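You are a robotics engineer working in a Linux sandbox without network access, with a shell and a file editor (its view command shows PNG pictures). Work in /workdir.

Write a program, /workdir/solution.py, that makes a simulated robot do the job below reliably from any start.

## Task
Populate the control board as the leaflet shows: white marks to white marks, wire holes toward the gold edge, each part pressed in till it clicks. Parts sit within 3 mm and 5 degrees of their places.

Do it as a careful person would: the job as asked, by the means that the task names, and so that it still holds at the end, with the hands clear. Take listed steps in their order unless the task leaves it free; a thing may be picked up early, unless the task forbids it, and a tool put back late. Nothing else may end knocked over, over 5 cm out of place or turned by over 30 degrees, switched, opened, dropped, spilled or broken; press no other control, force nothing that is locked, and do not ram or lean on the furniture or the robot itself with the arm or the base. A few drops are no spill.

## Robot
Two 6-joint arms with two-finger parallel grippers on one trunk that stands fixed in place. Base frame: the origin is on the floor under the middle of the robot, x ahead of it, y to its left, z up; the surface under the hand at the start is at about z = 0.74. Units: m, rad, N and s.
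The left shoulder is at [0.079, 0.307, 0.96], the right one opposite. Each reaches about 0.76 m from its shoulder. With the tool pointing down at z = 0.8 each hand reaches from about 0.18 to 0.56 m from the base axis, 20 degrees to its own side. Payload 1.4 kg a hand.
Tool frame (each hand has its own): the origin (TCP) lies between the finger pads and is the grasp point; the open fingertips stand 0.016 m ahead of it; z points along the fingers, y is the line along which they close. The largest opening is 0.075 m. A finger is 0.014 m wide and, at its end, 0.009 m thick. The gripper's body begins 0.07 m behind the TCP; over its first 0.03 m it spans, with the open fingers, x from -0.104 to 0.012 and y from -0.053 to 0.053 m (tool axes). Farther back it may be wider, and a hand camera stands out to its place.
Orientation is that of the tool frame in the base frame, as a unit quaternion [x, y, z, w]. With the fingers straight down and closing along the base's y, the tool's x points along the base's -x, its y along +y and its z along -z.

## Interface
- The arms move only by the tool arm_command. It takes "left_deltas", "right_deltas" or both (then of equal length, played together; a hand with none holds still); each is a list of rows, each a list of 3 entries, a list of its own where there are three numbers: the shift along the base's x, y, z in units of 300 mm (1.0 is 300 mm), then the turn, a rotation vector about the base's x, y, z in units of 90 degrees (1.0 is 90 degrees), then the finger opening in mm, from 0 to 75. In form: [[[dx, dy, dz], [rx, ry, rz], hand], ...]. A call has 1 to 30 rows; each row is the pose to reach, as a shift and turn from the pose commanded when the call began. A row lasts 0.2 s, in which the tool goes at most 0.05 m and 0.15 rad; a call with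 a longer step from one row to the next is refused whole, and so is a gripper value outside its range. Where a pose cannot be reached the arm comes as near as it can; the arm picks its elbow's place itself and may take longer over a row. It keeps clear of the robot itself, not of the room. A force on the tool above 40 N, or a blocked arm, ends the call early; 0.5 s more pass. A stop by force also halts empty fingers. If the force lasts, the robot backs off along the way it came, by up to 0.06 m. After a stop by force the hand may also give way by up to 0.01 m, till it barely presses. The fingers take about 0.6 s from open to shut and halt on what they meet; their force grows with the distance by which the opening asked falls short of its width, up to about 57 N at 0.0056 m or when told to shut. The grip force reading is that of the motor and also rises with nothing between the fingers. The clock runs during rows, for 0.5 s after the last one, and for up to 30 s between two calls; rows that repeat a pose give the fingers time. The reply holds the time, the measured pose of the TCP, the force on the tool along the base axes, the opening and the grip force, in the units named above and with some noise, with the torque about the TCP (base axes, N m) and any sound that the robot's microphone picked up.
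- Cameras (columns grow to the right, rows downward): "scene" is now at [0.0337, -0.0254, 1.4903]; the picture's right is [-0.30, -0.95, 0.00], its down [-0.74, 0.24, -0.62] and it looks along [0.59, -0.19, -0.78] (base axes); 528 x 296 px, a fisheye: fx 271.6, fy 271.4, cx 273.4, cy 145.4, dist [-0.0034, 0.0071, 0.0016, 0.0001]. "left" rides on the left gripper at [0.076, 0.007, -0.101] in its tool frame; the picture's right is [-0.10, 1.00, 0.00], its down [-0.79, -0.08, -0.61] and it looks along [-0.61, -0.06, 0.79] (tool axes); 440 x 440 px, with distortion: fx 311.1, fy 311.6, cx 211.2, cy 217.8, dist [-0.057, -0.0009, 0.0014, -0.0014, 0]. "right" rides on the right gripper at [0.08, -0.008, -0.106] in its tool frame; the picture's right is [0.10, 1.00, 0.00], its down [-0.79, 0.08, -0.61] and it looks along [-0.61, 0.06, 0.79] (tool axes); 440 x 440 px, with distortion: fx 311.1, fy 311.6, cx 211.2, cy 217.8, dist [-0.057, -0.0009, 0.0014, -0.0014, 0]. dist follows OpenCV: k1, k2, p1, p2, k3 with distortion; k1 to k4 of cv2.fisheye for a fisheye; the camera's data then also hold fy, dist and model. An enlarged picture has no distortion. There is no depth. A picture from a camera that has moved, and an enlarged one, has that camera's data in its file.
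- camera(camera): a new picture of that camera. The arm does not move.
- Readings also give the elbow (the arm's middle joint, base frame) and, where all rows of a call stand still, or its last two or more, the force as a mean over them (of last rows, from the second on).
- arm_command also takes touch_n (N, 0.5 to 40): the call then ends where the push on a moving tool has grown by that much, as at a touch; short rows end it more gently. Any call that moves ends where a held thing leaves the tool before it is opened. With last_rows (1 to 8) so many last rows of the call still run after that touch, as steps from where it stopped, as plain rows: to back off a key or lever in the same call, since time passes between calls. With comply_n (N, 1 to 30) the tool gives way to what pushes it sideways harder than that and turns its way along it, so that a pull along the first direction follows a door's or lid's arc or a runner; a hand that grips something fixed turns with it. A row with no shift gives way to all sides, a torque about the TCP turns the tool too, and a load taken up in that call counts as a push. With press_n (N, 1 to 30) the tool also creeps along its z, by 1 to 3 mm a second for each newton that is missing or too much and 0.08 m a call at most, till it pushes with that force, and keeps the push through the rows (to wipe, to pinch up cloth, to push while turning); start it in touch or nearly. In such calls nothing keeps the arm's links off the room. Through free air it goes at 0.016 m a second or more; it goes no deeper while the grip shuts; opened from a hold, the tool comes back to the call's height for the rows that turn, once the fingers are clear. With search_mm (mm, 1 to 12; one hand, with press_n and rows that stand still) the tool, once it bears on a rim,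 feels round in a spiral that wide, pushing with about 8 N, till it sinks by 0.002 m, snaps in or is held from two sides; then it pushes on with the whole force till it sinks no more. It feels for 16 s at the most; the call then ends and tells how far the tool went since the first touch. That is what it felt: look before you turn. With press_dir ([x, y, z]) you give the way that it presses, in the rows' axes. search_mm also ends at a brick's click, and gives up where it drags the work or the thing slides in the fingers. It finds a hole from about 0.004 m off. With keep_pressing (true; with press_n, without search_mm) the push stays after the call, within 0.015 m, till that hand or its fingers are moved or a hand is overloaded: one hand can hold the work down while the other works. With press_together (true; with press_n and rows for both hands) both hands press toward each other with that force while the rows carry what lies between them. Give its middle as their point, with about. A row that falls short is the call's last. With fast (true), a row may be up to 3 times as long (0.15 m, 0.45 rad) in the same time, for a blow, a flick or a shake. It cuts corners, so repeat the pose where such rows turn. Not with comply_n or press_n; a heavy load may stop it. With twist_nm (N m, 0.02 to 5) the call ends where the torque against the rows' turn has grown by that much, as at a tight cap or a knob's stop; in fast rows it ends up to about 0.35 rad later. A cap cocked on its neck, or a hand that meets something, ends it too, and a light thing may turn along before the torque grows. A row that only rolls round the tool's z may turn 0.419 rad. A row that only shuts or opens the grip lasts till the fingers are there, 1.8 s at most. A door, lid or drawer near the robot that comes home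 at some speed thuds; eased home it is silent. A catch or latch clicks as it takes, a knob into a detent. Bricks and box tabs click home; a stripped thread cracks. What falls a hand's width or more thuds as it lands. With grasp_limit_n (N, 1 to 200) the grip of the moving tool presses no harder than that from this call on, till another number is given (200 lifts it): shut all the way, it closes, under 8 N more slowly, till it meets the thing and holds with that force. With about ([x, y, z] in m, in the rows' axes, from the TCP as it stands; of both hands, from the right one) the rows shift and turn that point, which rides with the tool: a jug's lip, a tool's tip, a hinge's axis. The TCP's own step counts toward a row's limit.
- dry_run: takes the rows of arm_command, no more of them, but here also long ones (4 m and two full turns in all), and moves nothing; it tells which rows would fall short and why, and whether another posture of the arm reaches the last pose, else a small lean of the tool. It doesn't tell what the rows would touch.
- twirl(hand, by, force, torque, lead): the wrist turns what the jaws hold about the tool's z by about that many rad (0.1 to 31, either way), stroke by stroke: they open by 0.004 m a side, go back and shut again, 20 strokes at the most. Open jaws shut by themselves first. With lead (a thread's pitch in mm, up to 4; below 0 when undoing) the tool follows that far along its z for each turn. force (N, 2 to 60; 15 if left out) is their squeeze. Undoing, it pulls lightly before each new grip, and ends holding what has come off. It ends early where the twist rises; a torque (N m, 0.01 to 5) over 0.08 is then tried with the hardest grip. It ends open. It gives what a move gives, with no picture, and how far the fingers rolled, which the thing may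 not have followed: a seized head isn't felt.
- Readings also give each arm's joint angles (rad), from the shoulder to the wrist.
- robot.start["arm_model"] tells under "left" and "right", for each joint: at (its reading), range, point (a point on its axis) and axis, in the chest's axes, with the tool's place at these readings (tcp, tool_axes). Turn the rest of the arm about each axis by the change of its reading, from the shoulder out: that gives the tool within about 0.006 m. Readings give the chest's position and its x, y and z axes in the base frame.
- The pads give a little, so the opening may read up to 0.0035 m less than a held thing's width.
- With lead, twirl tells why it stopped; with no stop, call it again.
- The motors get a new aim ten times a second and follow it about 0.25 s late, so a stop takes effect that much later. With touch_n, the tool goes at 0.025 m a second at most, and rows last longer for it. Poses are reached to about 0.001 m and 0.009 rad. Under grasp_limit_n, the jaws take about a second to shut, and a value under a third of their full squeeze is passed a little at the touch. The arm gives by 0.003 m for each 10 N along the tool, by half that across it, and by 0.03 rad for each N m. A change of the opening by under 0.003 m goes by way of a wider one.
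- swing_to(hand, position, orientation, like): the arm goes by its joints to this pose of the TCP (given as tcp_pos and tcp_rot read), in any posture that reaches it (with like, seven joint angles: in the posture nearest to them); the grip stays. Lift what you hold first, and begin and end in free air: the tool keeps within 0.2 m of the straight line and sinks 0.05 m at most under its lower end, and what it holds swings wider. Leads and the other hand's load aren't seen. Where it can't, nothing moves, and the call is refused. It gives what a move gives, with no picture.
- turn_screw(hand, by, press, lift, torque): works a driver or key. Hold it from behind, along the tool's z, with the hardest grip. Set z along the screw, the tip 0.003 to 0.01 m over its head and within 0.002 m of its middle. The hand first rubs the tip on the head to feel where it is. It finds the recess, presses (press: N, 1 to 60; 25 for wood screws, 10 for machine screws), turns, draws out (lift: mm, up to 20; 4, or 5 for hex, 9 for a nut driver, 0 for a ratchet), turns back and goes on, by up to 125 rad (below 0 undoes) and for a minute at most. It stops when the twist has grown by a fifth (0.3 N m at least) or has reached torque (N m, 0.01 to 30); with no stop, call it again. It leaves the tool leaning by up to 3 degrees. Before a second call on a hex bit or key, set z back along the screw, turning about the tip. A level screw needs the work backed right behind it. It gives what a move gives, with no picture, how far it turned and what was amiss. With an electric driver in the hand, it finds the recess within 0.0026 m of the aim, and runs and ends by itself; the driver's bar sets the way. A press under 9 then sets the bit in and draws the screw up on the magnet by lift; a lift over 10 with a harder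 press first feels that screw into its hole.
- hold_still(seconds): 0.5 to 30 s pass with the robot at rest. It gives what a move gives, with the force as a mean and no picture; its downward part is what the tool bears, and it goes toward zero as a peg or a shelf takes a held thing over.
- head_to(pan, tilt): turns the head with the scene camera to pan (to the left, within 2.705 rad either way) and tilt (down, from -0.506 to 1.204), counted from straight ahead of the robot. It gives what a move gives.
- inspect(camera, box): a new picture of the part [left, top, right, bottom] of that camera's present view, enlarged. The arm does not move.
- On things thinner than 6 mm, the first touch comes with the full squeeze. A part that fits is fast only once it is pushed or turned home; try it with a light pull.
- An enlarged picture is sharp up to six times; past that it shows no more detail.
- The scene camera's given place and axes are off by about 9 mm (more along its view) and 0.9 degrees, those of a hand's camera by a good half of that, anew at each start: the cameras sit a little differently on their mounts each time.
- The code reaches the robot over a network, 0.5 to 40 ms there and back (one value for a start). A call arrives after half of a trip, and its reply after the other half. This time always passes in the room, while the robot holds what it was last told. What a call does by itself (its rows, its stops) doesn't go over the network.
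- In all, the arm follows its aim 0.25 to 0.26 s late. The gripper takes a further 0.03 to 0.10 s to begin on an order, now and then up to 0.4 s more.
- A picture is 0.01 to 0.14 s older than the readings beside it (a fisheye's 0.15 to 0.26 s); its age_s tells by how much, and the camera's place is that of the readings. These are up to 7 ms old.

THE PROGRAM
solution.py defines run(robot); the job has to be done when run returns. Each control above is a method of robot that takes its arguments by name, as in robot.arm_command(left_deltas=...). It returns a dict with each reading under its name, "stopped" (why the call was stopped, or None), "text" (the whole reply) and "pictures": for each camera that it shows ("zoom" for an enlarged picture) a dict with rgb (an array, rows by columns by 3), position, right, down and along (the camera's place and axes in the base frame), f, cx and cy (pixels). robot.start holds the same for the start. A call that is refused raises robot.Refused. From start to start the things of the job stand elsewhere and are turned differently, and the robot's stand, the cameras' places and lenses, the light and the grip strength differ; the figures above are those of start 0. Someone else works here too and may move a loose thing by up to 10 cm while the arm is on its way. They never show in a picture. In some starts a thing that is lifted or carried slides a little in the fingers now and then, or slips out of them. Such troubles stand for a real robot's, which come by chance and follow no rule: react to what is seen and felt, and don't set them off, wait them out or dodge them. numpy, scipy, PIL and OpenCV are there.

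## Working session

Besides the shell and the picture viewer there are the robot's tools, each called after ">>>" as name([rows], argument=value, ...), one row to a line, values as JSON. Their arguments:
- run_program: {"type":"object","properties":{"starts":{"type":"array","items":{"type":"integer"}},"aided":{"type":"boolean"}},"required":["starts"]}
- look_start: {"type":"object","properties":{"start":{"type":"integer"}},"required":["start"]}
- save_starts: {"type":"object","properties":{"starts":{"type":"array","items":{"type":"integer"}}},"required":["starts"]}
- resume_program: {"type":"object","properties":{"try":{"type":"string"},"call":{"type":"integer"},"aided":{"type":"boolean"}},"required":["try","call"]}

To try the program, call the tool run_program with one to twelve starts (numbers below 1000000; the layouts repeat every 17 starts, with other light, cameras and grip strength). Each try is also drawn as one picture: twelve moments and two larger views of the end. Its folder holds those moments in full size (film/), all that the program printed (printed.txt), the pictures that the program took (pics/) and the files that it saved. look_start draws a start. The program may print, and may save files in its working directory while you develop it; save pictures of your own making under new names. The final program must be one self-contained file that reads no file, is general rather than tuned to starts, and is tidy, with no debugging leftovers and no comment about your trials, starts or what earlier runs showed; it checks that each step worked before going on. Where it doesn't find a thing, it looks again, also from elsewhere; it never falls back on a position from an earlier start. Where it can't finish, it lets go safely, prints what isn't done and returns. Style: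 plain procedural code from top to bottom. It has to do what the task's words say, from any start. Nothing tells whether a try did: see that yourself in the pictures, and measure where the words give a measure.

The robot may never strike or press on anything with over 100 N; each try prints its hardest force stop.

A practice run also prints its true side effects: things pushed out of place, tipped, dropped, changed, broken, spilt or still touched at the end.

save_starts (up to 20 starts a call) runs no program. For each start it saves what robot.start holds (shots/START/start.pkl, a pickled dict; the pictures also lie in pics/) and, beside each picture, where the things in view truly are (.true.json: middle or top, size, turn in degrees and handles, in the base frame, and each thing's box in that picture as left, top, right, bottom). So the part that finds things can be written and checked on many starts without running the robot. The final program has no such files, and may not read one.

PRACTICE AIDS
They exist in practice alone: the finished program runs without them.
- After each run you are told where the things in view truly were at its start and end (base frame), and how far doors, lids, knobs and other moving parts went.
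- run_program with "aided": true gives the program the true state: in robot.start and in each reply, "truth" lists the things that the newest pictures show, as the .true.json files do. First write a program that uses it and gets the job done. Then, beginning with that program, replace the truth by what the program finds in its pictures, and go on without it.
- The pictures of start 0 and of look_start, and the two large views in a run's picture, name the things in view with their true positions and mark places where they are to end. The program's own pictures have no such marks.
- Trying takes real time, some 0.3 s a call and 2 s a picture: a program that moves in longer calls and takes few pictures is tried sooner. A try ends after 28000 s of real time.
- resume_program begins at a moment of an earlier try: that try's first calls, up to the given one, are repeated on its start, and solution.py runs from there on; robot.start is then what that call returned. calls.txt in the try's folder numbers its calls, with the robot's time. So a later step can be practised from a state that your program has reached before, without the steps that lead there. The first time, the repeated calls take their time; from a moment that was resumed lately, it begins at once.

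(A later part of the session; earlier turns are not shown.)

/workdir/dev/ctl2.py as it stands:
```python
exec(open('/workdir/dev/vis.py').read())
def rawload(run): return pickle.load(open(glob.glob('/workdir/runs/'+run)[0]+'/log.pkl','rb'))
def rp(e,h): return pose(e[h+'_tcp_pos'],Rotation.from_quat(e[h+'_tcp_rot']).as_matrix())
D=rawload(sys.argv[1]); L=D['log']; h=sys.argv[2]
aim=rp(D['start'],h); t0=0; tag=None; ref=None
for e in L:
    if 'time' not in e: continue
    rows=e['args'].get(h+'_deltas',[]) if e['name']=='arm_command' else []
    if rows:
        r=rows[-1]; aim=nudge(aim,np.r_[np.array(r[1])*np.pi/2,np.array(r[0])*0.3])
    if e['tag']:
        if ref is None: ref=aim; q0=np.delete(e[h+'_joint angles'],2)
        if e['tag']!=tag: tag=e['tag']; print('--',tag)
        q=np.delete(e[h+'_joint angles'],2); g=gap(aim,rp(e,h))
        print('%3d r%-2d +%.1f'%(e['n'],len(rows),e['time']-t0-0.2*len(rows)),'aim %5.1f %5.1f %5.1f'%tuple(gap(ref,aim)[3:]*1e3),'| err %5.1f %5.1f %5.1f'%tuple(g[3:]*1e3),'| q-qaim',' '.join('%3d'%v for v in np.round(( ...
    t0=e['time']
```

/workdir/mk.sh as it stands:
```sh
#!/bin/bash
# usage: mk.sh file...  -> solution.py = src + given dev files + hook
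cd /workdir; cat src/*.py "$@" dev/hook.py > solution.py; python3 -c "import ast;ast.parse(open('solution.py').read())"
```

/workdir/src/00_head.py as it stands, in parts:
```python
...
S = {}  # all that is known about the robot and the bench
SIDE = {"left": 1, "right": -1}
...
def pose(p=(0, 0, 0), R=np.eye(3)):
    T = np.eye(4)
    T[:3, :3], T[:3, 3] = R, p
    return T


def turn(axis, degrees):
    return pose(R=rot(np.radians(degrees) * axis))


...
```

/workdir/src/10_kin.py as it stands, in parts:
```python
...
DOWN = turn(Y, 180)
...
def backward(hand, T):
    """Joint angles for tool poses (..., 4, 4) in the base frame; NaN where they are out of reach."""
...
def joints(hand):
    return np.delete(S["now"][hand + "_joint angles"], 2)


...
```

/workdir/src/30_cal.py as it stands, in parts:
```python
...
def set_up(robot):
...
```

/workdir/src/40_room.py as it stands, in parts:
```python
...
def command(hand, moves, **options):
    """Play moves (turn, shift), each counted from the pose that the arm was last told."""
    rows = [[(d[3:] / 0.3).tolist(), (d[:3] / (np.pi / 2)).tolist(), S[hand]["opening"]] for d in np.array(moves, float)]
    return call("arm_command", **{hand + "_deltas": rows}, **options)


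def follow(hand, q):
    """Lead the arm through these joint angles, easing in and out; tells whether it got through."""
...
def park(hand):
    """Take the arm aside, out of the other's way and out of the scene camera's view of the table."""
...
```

```bash
cd /workdir && sed -i "s/'STOP' if e\['stopped'\] else '')/'| F %5.1f %5.1f %5.1f'%tuple(e[h+'_ft_force']),'STOP' if e['stopped'] else '')/" dev/ctl2.py && python3 dev/ctl2.py 015_start23 right | awk '{ $0=$0; print }' | sed -e 's/| q [^|]*|/|/' | cut -c1-130
```

```text
-- hold
  4 r0  +1.0 aim   0.0   0.0   0.0 | err  -1.0  -1.6   5.6 | q-qaim   0 -23  19  -1  -5   0 | F  -2.8  -2.9   0.1 
  5 r0  +1.0 aim   0.0   0.0   0.0 | err  -2.3   0.3   4.5 | q-qaim   0 -17  12   0  -3   0 | F  -3.0  -2.1  -0.8 
  6 r0  +1.0 aim   0.0   0.0   0.0 | err  -2.3   0.3   4.5 | q-qaim   0 -17  12   0  -3   0 | F  -3.4  -1.7  -0.6 
  7 r0  +1.1 aim   0.0   0.0   0.0 | err  -2.3   0.3   4.5 | q-qaim   0 -17  12   0  -1   0 | F  -2.5  -3.6  -0.2 
-- zero
  8 r1  +0.5 aim   0.0   0.0   0.0 | err  -2.3   0.4   4.5 | q-qaim   2 -17  12   0  -1   0 | F  -2.2  -1.8   0.4 
  9 r1  +0.5 aim   0.0   0.0   0.0 | err  -2.3   0.4   4.5 | q-qaim   2 -17  12   0  -1   0 | F  -2.7  -2.0  -1.5 
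 10 r1  +0.5 aim   0.0   0.0   0.0 | err  -2.3   0.4   4.5 | q-qaim   2 -17  12   0  -1   0 | F  -1.3  -1.4  -0.8 
 11 r1  +0.5 aim   0.0   0.0   0.0 | err  -2.3   0.4   4.5 | q-qaim   2 -17  12   0  -1   0 | F  -2.4  -1.4  -0.8 
 12 r1  +0.5 aim   0.0   0.0   0.0 | err  -2.2   0.5   4.5 | q-qaim   2 -17  12   0  -1   0 | F  -2.7  -1.4  -1.0 
 13 r1  +0.5 aim   0.0   0.0   0.0 | err  -2.2   0.5   4.5 | q-qaim   2 -17  12   0  -1   0 | F  -2.4  -2.3  -0.6 
-- zero8
 14 r8  +0.5 aim   0.0   0.0   0.0 | err  -2.2   0.5   4.5 | q-qaim   2 -17  12   0  -1   0 | F  -2.4  -1.9  -0.4 
 15 r8  +0.6 aim   0.0   0.0   0.0 | err  -2.2   0.6   4.4 | q-qaim   2 -17  10   0  -1   0 | F  -1.8  -1.4  -1.3 
 16 r8  +0.5 aim   0.0   0.0   0.0 | err  -2.2   0.7   4.4 | q-qaim   2 -16  10   0  -1   0 | F  -2.9  -0.9   0.4 
-- ramp
 17 r1  +0.5 aim   0.7   0.0   0.0 | err  -2.0  -0.9   4.3 | q-qaim   1 -16  14  -3  -1   1 | F  -5.8  -3.7  -1.7 
 18 r1  +0.5 aim   1.4   0.0   0.0 | err  -1.0   0.6   3.5 | q-qaim   1 -17  15  -4  -1   2 | F  -2.9  -2.5   0.3 
 19 r1  +0.5 aim   2.1   0.0   0.0 | err  -2.1   1.1   4.6 | q-qaim   2 -16  13  -3  -1   2 | F  -3.3  -1.3  -0.6 
 20 r1  +0.5 aim   2.8   0.0   0.0 | err  -1.0   0.3   3.2 | q-qaim   3 -14  11  -5  -1   3 | F  -2.5  -1.5  -1.1 
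 21 r1  +0.6 aim   3.5   0.0   0.0 | err  -1.7   0.7   3.6 | q-qaim   2 -16  11  -4  -1   4 | F  -2.7  -2.5   0.1 
 22 r1  +0.5 aim   4.2   0.0   0.0 | err  -0.4   2.7   3.1 | q-qaim   3 -17  16  -8  -1   5 | F  -3.3  -2.9  -0.7 
 23 r1  +0.5 aim   4.9   0.0   0.0 | err  -1.3   2.4   2.6 | q-qaim   3 -17  20 -11  -1   6 | F  -2.8  -1.7  -0.5 
 24 r1  +0.5 aim   5.6   0.0   0.0 | err  -1.6   1.3   3.2 | q-qaim   4 -18  18 -11  -1   6 | F  -3.3  -1.4  -0.9 
 25 r1  +0.5 aim   4.9   0.0   0.0 | err  -1.2   1.5   3.4 | q-qaim   3 -14   9  -6  -1   6 | F  -3.8  -1.3  -1.1 
 26 r1  +0.5 aim   4.2   0.0   0.0 | err  -0.5   1.5   3.4 | q-qaim   3 -10   2  -3  -1   5 | F  -3.2  -2.7  -0.6 
 27 r1  +1.4 aim   3.5   0.0   0.0 | err  -2.1  -0.0  -3.1 | q-qaim   1  -7  29 -18  -1   2 | F   1.6   2.3   0.8 
 28 r1  +0.5 aim   2.8   0.0   0.0 | err  -1.8  -1.0  -4.4 | q-qaim   1  -3  25 -15  -1   3 | F   4.6   2.6  -0.4 
 29 r1  +0.5 aim   2.1   0.0   0.0 | err  -2.1  -1.5  -7.3 | q-qaim   0   0  30 -17  -1   2 | F   3.0   2.2   0.5 
 30 r1  +0.5 aim   1.4   0.0   0.0 | err  -1.4  -1.5  -7.3 | q-qaim  -1   4  23 -13  -1   2 | F   1.9   2.4   0.9 
 31 r1  +0.6 aim   0.7   0.0   0.0 | err  -1.8  -2.2  -7.7 | q-qaim   1   5  24 -13  -1   1 | F   1.9   1.6  -0.2 
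 32 r1  +0.5 aim   0.0   0.0   0.0 | err  -1.6  -2.6  -8.0 | q-qaim  -2   5  26 -14  -1   0 | F   2.3   1.7  -1.1 
-- ramp touch
 33 r1  +0.5 aim   0.7   0.0   0.0 | err  -2.4  -1.3  -8.5 | q-qaim   1   1  33 -17  -1   1 | F   1.5   1.4  -0.7 
 34 r1  +0.6 aim   1.4   0.0   0.0 | err  -2.9  -1.6  -8.4 | q-qaim  -1  -2  37 -20  -1   2 | F  -0.5  -0.2  -1.1 
 35 r1  +0.7 aim   2.1   0.0   0.0 | err  -3.5  -1.6  -8.4 | q-qaim   0  -6  44 -23  -1   2 | F  -0.1  -0.1  -0.2 
 36 r1  +0.5 aim   2.8   0.0   0.0 | err  -2.7  -1.1  -7.0 | q-qaim   1  -7  43 -26  -1   3 | F  -2.9  -2.4  -1.9 
 37 r1  +0.5 aim   3.5   0.0   0.0 | err  -3.4  -0.2  -3.6 | q-qaim   2 -11  39 -25  -1   4 | F  -2.3  -0.9   0.3 
 38 r1  +0.5 aim   4.2   0.0   0.0 | err  -3.2  -1.5  -2.5 | q-qaim   2 -15  43 -27  -1   3 | F  -2.8  -1.7  -0.8 
 39 r1  +0.6 aim   4.9   0.0   0.0 | err  -2.3   0.9  -0.8 | q-qaim   2 -19  39 -27  -1   6 | F  -3.2  -2.7  -0.4 
 40 r1  +0.5 aim   5.6   0.0   0.0 | err  -2.8   0.7  -0.8 | q-qaim   3 -23  46 -30  -1   4 | F  -1.3  -1.4  -0.8 
 41 r1  +0.5 aim   4.9   0.0   0.0 | err  -2.1   0.7  -0.8 | q-qaim   2 -19  39 -27  -1   4 | F  -2.4  -1.6  -0.1 
 42 r1  +1.3 aim   4.2   0.0   0.0 | err  -1.7   0.5  -2.0 | q-qaim   2 -15  32 -19  -1   3 | F  -2.0  -1.8  -0.1 
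 43 r1  +1.2 aim   3.5   0.0   0.0 | err  -2.8   0.3   2.1 | q-qaim   2 -11  16  -6  -1   2 | F  -3.5  -1.0  -1.2 
 44 r1  +0.6 aim   2.8   0.0   0.0 | err  -2.0   0.6   2.3 | q-qaim   1  -7   9  -3  -1   3 | F   0.7   0.7   0.4 
 45 r1  +1.2 aim   2.1   0.0   0.0 | err  -2.1   0.1  -0.6 | q-qaim   2  -6  16  -7  -1   2 | F   2.0   2.0   0.6 
 46 r1  +0.5 aim   1.4   0.0   0.0 | err  -1.5   0.1  -0.7 | q-qaim   1   0   9  -4  -1   2 | F   0.5   0.8   1.3 
 47 r1  +0.6 aim   0.7   0.0   0.0 | err  -1.7  -1.9  -2.1 | q-qaim   1   1  10  -3  -1   1 | F   3.9   2.4   0.6 
 48 r1  +0.5 aim   0.0   0.0   0.0 | err  -1.0  -2.0  -2.2 | q-qaim   0   5   3   0  -1   0 | F   2.4   1.4   0.9 
-- ramp
 49 r1  +0.5 aim   0.0   0.7   0.0 | err  -1.1  -2.6  -2.3 | q-qaim  -1   3   8  -2  -1  -1 | F   1.5   0.8   0.3 
 50 r1  +1.4 aim   0.0   1.4   0.0 | err   1.7   1.4   4.2 | q-qaim  -1   2 -21  12  -1  -3 | F  -2.3  -2.1  -1.5 
 51 r1  +0.5 aim   0.0   2.1   0.0 | err   1.3   2.2   6.0 | q-qaim   0   2 -26  14  -1  -2 | F  -3.7  -2.7  -1.4 
 52 r1  +0.5 aim   0.0   2.8   0.0 | err   1.4   1.6   6.1 | q-qaim  -1  -1 -21  12  -1  -3 | F  -2.8  -2.8  -0.3 
 53 r1  +0.5 aim   0.0   3.5   0.0 | err   1.4   0.9   6.1 | q-qaim  -2  -3 -17  10  -1  -4 | F  -2.4  -2.7  -0.9 
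 54 r1  +0.5 aim   0.0   4.2   0.0 | err   1.9   1.3   5.6 | q-qaim   0  -4 -17  11  -1  -2 | F  -3.0  -2.1  -1.0 
 55 r1  +0.5 aim   0.0   4.9   0.0 | err   2.1   0.4   5.6 | q-qaim  -2  -3 -15   9  -1  -4 | F  -3.9  -2.0  -1.0 
 56 r1  +0.5 aim   0.0   5.6   0.0 | err   2.1  -0.3   5.6 | q-qaim  -3  -6 -11   6  -1  -5 | F  -3.2  -1.8  -0.7 
 57 r1  +0.6 aim   0.0   4.9   0.0 | err   2.1   0.5   5.6 | q-qaim  -2  -3 -15   9  -1  -4 | F  -2.9  -1.3  -0.6 
 58 r1  +0.5 aim   0.0   4.2   0.0 | err   2.1   1.0   5.6 | q-qaim   0  -1 -20  11  -1  -2 | F  -3.2  -2.0  -0.6 
 59 r1  +0.5 aim   0.0   3.5   0.0 | err   2.1   1.7   5.6 | q-qaim   1   2 -25  13  -1  -1 | F  -4.0  -2.4  -0.6 
 60 r1  +0.6 aim   0.0   2.8   0.0 | err   2.5   2.1   5.7 | q-qaim   2   4 -29  15  -1   0 | F  -0.5  -0.3   0.3 
 61 r1  +0.7 aim   0.0   2.1   0.0 | err   2.3   2.1   4.9 | q-qaim   1   7 -33  17  -1   1 | F   0.8   1.2   0.4 
 62 r1  +0.5 aim   0.0   1.4   0.0 | err   1.9   3.2   3.2 | q-qaim   2   9 -35  19  -1   2 | F   2.1   0.1   0.6 
 63 r1  +0.7 aim   0.0   0.7   0.0 | err   2.1   3.5   3.2 | q-qaim   3  12 -39  21  -1   2 | F   0.7   0.7   0.5 
 64 r1  +0.5 aim   0.0   0.0   0.0 | err   0.1   3.2   3.0 | q-qaim   4  14 -35  21  -1   3 | F   1.7   1.1   0.0 
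-- ramp touch
 65 r1  +0.5 aim   0.0   0.7   0.0 | err   0.1   3.5   2.1 | q-qaim   4  12 -32  21  -1   4 | F  -2.6  -1.6   0.1 
 66 r1  +1.4 aim   0.0   1.4   0.0 | err  -1.9  -1.3  -3.8 | q-qaim   2   7   4   2  -1   2 | F   1.3   1.3  -0.3 
 67 r1  +0.5 aim   0.0   2.1   0.0 | err  -2.0  -1.7  -3.9 | q-qaim   1   5   8  -2  -1   1 | F   1.6   1.4   0.5 
 68 r1  +1.4 aim   0.0   2.8   0.0 | err   2.2   2.4   4.8 | q-qaim   2   4 -33  19  -1   0 | F   0.8   1.5   0.0 
 69 r1  +0.5 aim   0.0   3.5   0.0 | err   0.5   2.6   5.9 | q-qaim   1   4 -32  20  -1  -1 | F  -3.5  -2.9  -0.5 
 70 r1  +0.5 aim   0.0   4.2   0.0 | err   0.5   1.9   5.9 | q-qaim   0   1 -27  18  -1  -2 | F  -2.9  -1.9   0.3 
 71 r1  +0.6 aim   0.0   4.9   0.0 | err   0.6   1.2   5.9 | q-qaim  -2  -1 -22  16  -1  -4 | F  -3.0  -2.8  -1.0 
 72 r1  +0.5 aim   0.0   5.6   0.0 | err   2.9   1.3   6.8 | q-qaim  -1   1 -29  18  -1  -5 | F  -3.9  -2.1  -0.8 
 73 r1  +0.5 aim   0.0   4.9   0.0 | err   3.1   2.0   6.9 | q-qaim   0   4 -31  20  -1  -4 | F  -1.4  -0.1   0.6 
 74 r1  +0.5 aim   0.0   4.2   0.0 | err   3.1   2.7   6.8 | q-qaim   2   6 -36  22  -1  -2 | F  -1.7  -1.8   0.3 
 75 r1  +0.5 aim   0.0   3.5   0.0 | err   0.6   1.6   4.2 | q-qaim   3   7 -36  22  -1  -1 | F   2.3   1.8   0.0 
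 76 r1  +0.5 aim   0.0   2.8   0.0 | err   0.9   1.4   4.7 | q-qaim   2   9 -36  26  -1   0 | F   2.1   0.3  -0.6 
 77 r1  +0.5 aim   0.0   2.1   0.0 | err   0.9   2.0   4.6 | q-qaim   3  12 -41  28  -1   1 | F   1.1   0.4   1.2 
 78 r1  +0.6 aim   0.0   1.4   0.0 | err   0.8   2.7   4.1 | q-qaim   4  14 -44  30  -1   2 | F   1.7   1.1   0.9 
 79 r1  +0.5 aim   0.0   0.7   0.0 | err   1.4   1.6   1.7 | q-qaim   3  17 -39  28  -1   4 | F   4.9   2.8   0.2 
 80 r1  +0.5 aim   0.0   0.0   0.0 | err   0.9   2.7   1.5 | q-qaim   5  19 -44  30  -1   5 | F   1.9   0.6   1.1 
-- ramp
 81 r1  +0.5 aim   0.0   0.0   0.7 | err  -1.3   1.4  -0.0 | q-qaim   4  19 -34  25  -1   5 | F   4.2   3.2   0.1 
 82 r1  +0.5 aim   0.0   0.0   1.4 | err  -1.5   1.5  -0.9 | q-qaim   4  19 -31  22  -1   5 | F   2.6   1.3  -0.2 
 83 r1  +1.3 aim   0.0   0.0   2.1 | err  -1.5   1.0  -1.6 | q-qaim   4  19 -28  21  -1   3 | F  -1.2   0.0  -0.7 
 84 r1  +1.3 aim   0.0   0.0   2.8 | err  -1.5   0.7  -1.2 | q-qaim   2  18 -27  24  -1   3 | F   2.2   2.1  -0.6 
 85 r1  +0.5 aim   0.0   0.0   3.5 | err  -1.8   0.2  -1.6 | q-qaim   2  19 -26  25  -1   3 | F   0.1  -0.1  -1.2 
 86 r1  +0.5 aim   0.0   0.0   4.2 | err  -1.7   0.2  -2.2 | q-qaim   2  19 -23  22  -1   3 | F  -0.5  -0.3  -1.0 
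 87 r1  +0.5 aim   0.0   0.0   4.9 | err  -1.6  -0.2  -3.0 | q-qaim   0  19 -20  19  -1   3 | F   0.6   0.2  -0.4 
 88 r1  +0.5 aim   0.0   0.0   5.6 | err  -1.4   0.5  -3.2 | q-qaim   0  18 -19  19  -1   3 | F   1.8   1.4  -1.2 
 89 r1  +0.5 aim   0.0   0.0   4.9 | err  -1.8  -0.3  -1.8 | q-qaim   0  18 -22  21  -1   2 | F   3.4   2.7   0.7 
 90 r1  +0.5 aim   0.0   0.0   4.2 | err  -2.0  -0.4  -1.2 | q-qaim   0  18 -25  24  -1   2 | F   1.7   1.3  -0.1 
 91 r1  +0.6 aim   0.0   0.0   3.5 | err  -2.1  -0.2  -0.5 | q-qaim   0  18 -28  27  -1   2 | F   1.2   1.2  -0.2 
 92 r1  +0.5 aim   0.0   0.0   2.8 | err  -2.0  -0.2   0.2 | q-qaim   0  18 -30  30  -1   2 | F   1.6   1.5  -0.1 
 93 r1  +0.5 aim   0.0   0.0   2.1 | err  -1.9  -0.0   0.8 | q-qaim   0  18 -33  32  -1   2 | F   2.9   2.1   0.4 
 94 r1  +0.5 aim   0.0   0.0   1.4 | err  -1.0  -1.1   0.5 | q-qaim   0  16 -27  28  -1   2 | F   3.0   1.9   0.1 
 95 r1  +1.3 aim   0.0   0.0   0.7 | err  -1.0  -0.9   1.1 | q-qaim   0  18 -32  32  -1   2 | F   0.4   0.0  -0.8 
 96 r1  +1.3 aim   0.0   0.0   0.0 | err  -1.6  -0.3   1.5 | q-qaim   2  18 -37  34  -1   3 | F  -0.9  -1.0  -0.4 
-- ramp touch
 97 r1  +1.2 aim   0.0   0.0   0.7 | err  -0.6  -0.7   2.0 | q-qaim   0  18 -34  31  -1   2 | F  -4.9  -2.2  -1.5 
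 98 r1  +0.5 aim   0.0   0.0   1.4 | err  -0.6  -0.5   1.5 | q-qaim   0  18 -31  28  -1   2 | F  -0.9  -0.8  -0.2 
 99 r1  +0.6 aim   0.0   0.0   2.1 | err   0.6   0.8   1.8 | q-qaim   0  18 -31  25  -1   2 | F  -1.2  -1.6  -0.2 
100 r1  +0.5 aim   0.0   0.0   2.8 | err   0.7   0.9   1.1 | q-qaim   0  18 -30  23  -1   2 | F  -1.9  -1.1  -0.9 
101 r1  +0.5 aim   0.0   0.0   3.5 | err   1.1   0.5   1.4 | q-qaim   2  18 -33  21  -1   2 | F  -1.3  -1.6  -0.8 
102 r1  +0.5 aim   0.0   0.0   4.2 | err   0.9   0.4   1.0 | q-qaim   2  18 -32  20  -1   2 | F  -3.9  -2.9  -1.8 
103 r1  +0.5 aim   0.0   0.0   4.9 | err   1.1   0.5   0.5 | q-qaim   0  18 -29  17  -1   2 | F  -1.8  -1.0  -0.7 
104 r1  +0.5 aim   0.0   0.0   5.6 | err   3.0   0.7   1.5 | q-qaim   0  18 -37  19  -1   2 | F  -1.0  -1.0  -0.3 
105 r1  +0.5 aim   0.0   0.0   4.9 | err   3.0   0.7   2.3 | q-qaim   0  18 -40  22  -1   2 | F  -1.6  -0.9  -0.6 
106 r1  +1.4 aim   0.0   0.0   4.2 | err  -1.9  -0.0  -5.1 | q-qaim   2  16  -4   6  -1   2 | F   0.2   0.3  -0.7 
107 r1  +0.5 aim   0.0   0.0   3.5 | err  -1.8  -0.8  -4.8 | q-qaim   0  14  -4   4  -1   2 | F   2.9   2.5   0.5 
108 r1  +0.5 aim   0.0   0.0   2.8 | err  -1.6  -0.7  -4.3 | q-qaim   0  14  -4   7  -1   2 | F   3.4   1.7  -0.1 
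109 r1  +0.6 aim   0.0   0.0   2.1 | err  -1.1  -1.7  -5.8 | q-qaim   0  12   4   0  -1   2 | F   2.5   1.6   1.3 
110 r1  +0.5 aim   0.0   0.0   1.4 | err  -1.1  -1.6  -5.1 | q-qaim   0  12   1   3  -1   2 | F   3.5   2.4   0.3 
111 r1  +0.5 aim   0.0   0.0   0.7 | err  -2.3  -0.8  -6.2 | q-qaim   0  11   3   1  -1   2 | F   2.8   2.5   1.1 
112 r1  +0.5 aim   0.0   0.0   0.0 | err  -2.2  -0.8  -6.0 | q-qaim   0  12   2   2  -1   2 | F   2.6   2.0   0.4 
-- down 15 + waits
113 r5  +0.5 aim   0.0   0.0 -15.0 | err  -1.5  -0.0  -1.6 | q-qaim   0   7  -1   3  -1   2 | F   2.8   2.5   0.1 
114 r5  +1.5 aim   0.0   0.0   0.0 | err   0.1   1.7   1.6 | q-qaim   2  11 -25  21  -1   2 | F  -2.2  -1.3  -1.6 
115 r5  +0.6 aim   0.0   0.0 -15.0 | err  -0.6   0.7   6.2 | q-qaim   0   9 -39  35  -1   2 | F  -3.0  -1.4  -0.2 
116 r5  +0.5 aim   0.0   0.0   0.0 | err  -0.5   1.8   2.9 | q-qaim   2  11 -33  25  -1   2 | F  -1.1  -0.3  -1.1 
117 r8  +1.6 aim   0.0   0.0 -15.0 | err  -1.8   1.4  -2.9 | q-qaim   2   7   2  -2  -1   2 | F   1.6   1.6   0.7 
118 r8  +1.6 aim   0.0   0.0   0.0 | err  -0.0  -1.0   2.2 | q-qaim   0   9 -23  20  -1   2 | F  -0.7  -0.9  -1.1 
119 r8  +1.6 aim   0.0   0.0 -15.0 | err  -2.0   0.3  -2.9 | q-qaim   2   5   6  -5  -1   2 | F   1.1   1.6   0.8 
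120 r8  +0.7 aim   0.0   0.0   0.0 | err  -3.7  -0.6 -10.9 | q-qaim   0   7  31 -22  -1   2 | F  -0.4   0.1  -0.4 
121 r13 +0.5 aim   0.0   0.0 -15.0 | err  -0.9  -0.7  -5.0 | q-qaim   2   5  15 -11  -1   2 | F   2.1   1.3   0.5 
122 r13 +0.7 aim   0.0   0.0   0.0 | err  -2.0  -1.0  -9.3 | q-qaim   2   7  28 -22  -1   2 | F  -0.6  -0.4  -0.9 
123 r13 +0.5 aim   0.0   0.0 -15.0 | err  -2.1  -0.3  -4.2 | q-qaim   2   3  16 -12  -1   2 | F   2.7   0.9  -0.8 
124 r13 +1.6 aim   0.0   0.0   0.0 | err  -0.8   0.6   2.1 | q-qaim   0   7 -19  16  -1   2 | F  -0.8  -0.4  -0.6 
-- down slow
125 r20 +0.5 aim   0.0   0.0 -15.0 | err  -0.6   1.4   5.5 | q-qaim   2   5 -27  26  -1   2 | F  -1.6  -2.2  -0.6 
126 r20 +0.5 aim   0.0   0.0   0.0 | err  -1.3   1.1   0.3 | q-qaim   0   5 -11  13  -1   2 | F  -1.4  -0.2  -1.4 
127 r20 +0.5 aim   0.0   0.0 -15.0 | err   0.3   0.7   4.1 | q-qaim   2   3 -26  26  -1   2 | F   1.9   0.8   0.4 
128 r20 +0.5 aim   0.0   0.0   0.0 | err  -0.6   0.2   0.4 | q-qaim   2   5 -19  18  -1   2 | F  -1.2  -0.9  -0.3 
-- down steps
129 r1  +1.4 aim   0.0   0.0  -2.0 | err  -1.3  -0.3  -0.1 | q-qaim   0   5 -10  12  -1   2 | F   2.4   2.3   0.3 
130 r1  +0.5 aim   0.0   0.0  -4.0 | err  -1.1  -0.1   0.4 | q-qaim   2   5 -10  10  -1   2 | F   3.0   1.0   1.0 
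131 r1  +0.5 aim   0.0   0.0  -6.0 | err  -0.4   1.9   1.6 | q-qaim   0   5 -14  13  -1   2 | F   1.4   1.8   0.4 
132 r1  +0.5 aim   0.0   0.0  -8.0 | err  -1.2   0.8   0.4 | q-qaim   2   4 -11  11  -1   2 | F   2.5   1.6   0.1 
133 r1  +0.5 aim   0.0   0.0 -10.0 | err   0.5   0.1   1.3 | q-qaim   0   4 -16  12  -1   2 | F   1.0   0.8  -0.2 
134 r1  +0.5 aim   0.0   0.0 -12.0 | err  -0.5  -0.2   0.8 | q-qaim   0   3 -11  12  -1   2 | F   1.4   0.8   0.7 
135 r1  +0.5 aim   0.0   0.0 -14.0 | err  -0.3   1.2   2.0 | q-qaim   0   3 -15  13  -1   2 | F   1.9   0.5   0.5 
136 r1  +1.3 aim   0.0   0.0 -16.0 | err   0.3   0.4  -0.5 | q-qaim   2   2  -6   2  -1   2 | F   4.2   2.9   0.4 
137 r1  +0.6 aim   0.0   0.0 -14.0 | err  -0.4   0.8  -2.5 | q-qaim   0   3   5  -3  -1   2 | F   3.3   1.9   0.2 
138 r1  +1.3 aim   0.0   0.0 -12.0 | err  -0.0   1.1  -0.6 | q-qaim   2   3  -9   6  -1   2 | F   2.1   0.7   0.0 
139 r1  +0.5 aim   0.0   0.0 -10.0 | err   0.1   0.7   0.7 | q-qaim   0   4 -13  11  -1   2 | F  -1.8  -1.6  -0.4 
140 r1  +0.6 aim   0.0   0.0  -8.0 | err   0.5  -0.7   0.8 | q-qaim  -2   4 -11  11  -1   2 | F  -4.4  -2.7  -0.9 
141 r1  +0.5 aim   0.0   0.0  -6.0 | err   0.3   0.4  -0.3 | q-qaim   0   5  -9   8  -1   2 | F  -1.2  -1.5  -1.1 
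142 r1  +0.5 aim   0.0   0.0  -4.0 | err  -0.8   1.9  -0.6 | q-qaim   0   5  -6   5  -1   2 | F  -1.5  -1.1  -0.2 
143 r1  +1.3 aim   0.0   0.0  -2.0 | err   0.2   0.1   1.7 | q-qaim   0   5 -17  14  -1   2 | F   3.0   1.5  -0.4 
144 r1  +0.5 aim   0.0   0.0   0.0 | err  -0.7  -1.6   0.3 | q-qaim   0   5  -9  13  -1   2 | F   0.4   1.5  -0.9 
-- press air
145 r2  +0.5 aim   0.0   0.0   0.0 | err  -1.0   0.6  -1.5 | q-qaim   2   5  -4   2  -1   2 | F   2.1   0.6   1.0 
146 r2  +0.5 aim   0.0   0.0   0.0 | err  -0.8   1.6  -5.7 | q-qaim   2   5  12 -14  -1   2 | F   1.1   0.9   0.9 
147 r2  +0.5 aim   0.0   0.0   0.0 | err  -0.9  -0.5 -11.0 | q-qaim   2   5  31 -31  -1   2 | F   1.7   0.1   0.9 
148 r2  +0.5 aim   0.0   0.0   0.0 | err  -0.9  -0.5 -11.0 | q-qaim   2   5  31 -31  -1   2 | F   1.3   1.3   0.6 
149 r2  +0.5 aim   0.0   0.0   0.0 | err  -0.9  -0.6 -11.1 | q-qaim   2   5  31 -31  -1   2 | F   1.0   0.8   0.1 
```

```bash
cd /workdir && cat > dev/exp7.py <<'E'

def run(robot):
    set_up(robot)
    for hand in SIDE: park(hand)
    hand = "right"
    T = pose([0.38, -0.08, 0.86]) @ turn(Z, 20) @ DOWN
    follow(hand, [joints(hand), backward(hand, T)])
    z = np.zeros(6)
    def mv(*p): return np.r_[0, 0, 0, np.array(p) / 1000]
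    for opt in ({"comply_n": 30}, {"fast": True}, {"twist_nm": 5}, {}):
        S["tag"] = "ramp " + str(opt)
        for ax in (X, Z):
            for s in (1, -1):
                for _ in range(7): command(hand, [mv(*(s * 1.5 * ax))], **opt)
E
./mk.sh dev/exp7.py
```

```text
(no output)
```

>>> run_program(starts=[23])

```text
start 23: the program ran to its end; ended at 107 s after 115 calls; force stops 0; side effects: none; picture: runs/016_start23/film.png
truly, at the start (base frame, m): long chip middle [0.429, 0.459, 0.745], turned -145.0 degrees; short chip middle [0.261, 0.429, 0.745], turned -34.0 degrees; round blue capacitor middle [0.38, -0.11, 0.767], turned -144.0 degrees; round blue capacitor middle [0.38, -0.16, 0.767], turned -144.0 degrees; round blue capacitor middle [0.38, -0.21, 0.767], turned -144.0 degrees; black plug-in relay middle [0.244, 0.322, 0.755], turned -75.0 degrees; orange plug-in relay middle [0.537, 0.508, 0.755], turned 77.0 degrees; orange plug-in relay middle [0.639, 0.35, 0.755], turned -122.0 degrees; black plug-in relay middle [0.545, 0.228, 0.755], turned 7.0 degrees; red plug-in fuse middle [0.223, -0.067, 0.743], turned -164.0 degrees; yellow plug-in fuse middle [0.205, 0.006, 0.743], turned 100.0 degrees; purple plug-in fuse middle [0.247, -0.202, 0.743], turned -61.0 degrees; green terminal plug middle [0.536, -0.001, 0.751], turned -86.0 degrees; grey terminal plug middle [0.218, -0.245, 0.751], turned -81.0 degrees; white spacer middle [0.392, -0.065, 0.754], turned -77.0 degrees; white spacer middle [0.421, -0.25, 0.754], turned 81.0 degrees
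truly, at the end (base frame, m): long chip middle [0.429, 0.459, 0.745], turned -145.0 degrees; short chip middle [0.261, 0.429, 0.745], turned -34.0 degrees; round blue capacitor middle [0.38, -0.11, 0.767], turned -144.0 degrees; round blue capacitor middle [0.38, -0.16, 0.767], turned -144.0 degrees; round blue capacitor middle [0.38, -0.21, 0.767], turned -144.0 degrees; black plug-in relay middle [0.244, 0.322, 0.755], turned -75.0 degrees; orange plug-in relay middle [0.537, 0.508, 0.755], turned 77.0 degrees; orange plug-in relay middle [0.639, 0.35, 0.755], turned -122.0 degrees; black plug-in relay middle [0.545, 0.228, 0.755], turned 7.0 degrees; red plug-in fuse middle [0.223, -0.067, 0.743], turned -164.0 degrees; yellow plug-in fuse middle [0.205, 0.006, 0.743], turned 100.0 degrees; purple plug-in fuse middle [0.247, -0.202, 0.743], turned -61.0 degrees; green terminal plug middle [0.536, -0.001, 0.751], turned -86.0 degrees; grey terminal plug middle [0.218, -0.245, 0.751], turned -81.0 degrees; white spacer middle [0.392, -0.065, 0.754], turned -77.0 degrees; display module middle [0.478, 0.359, 0.745], turned -102.0 degrees
```

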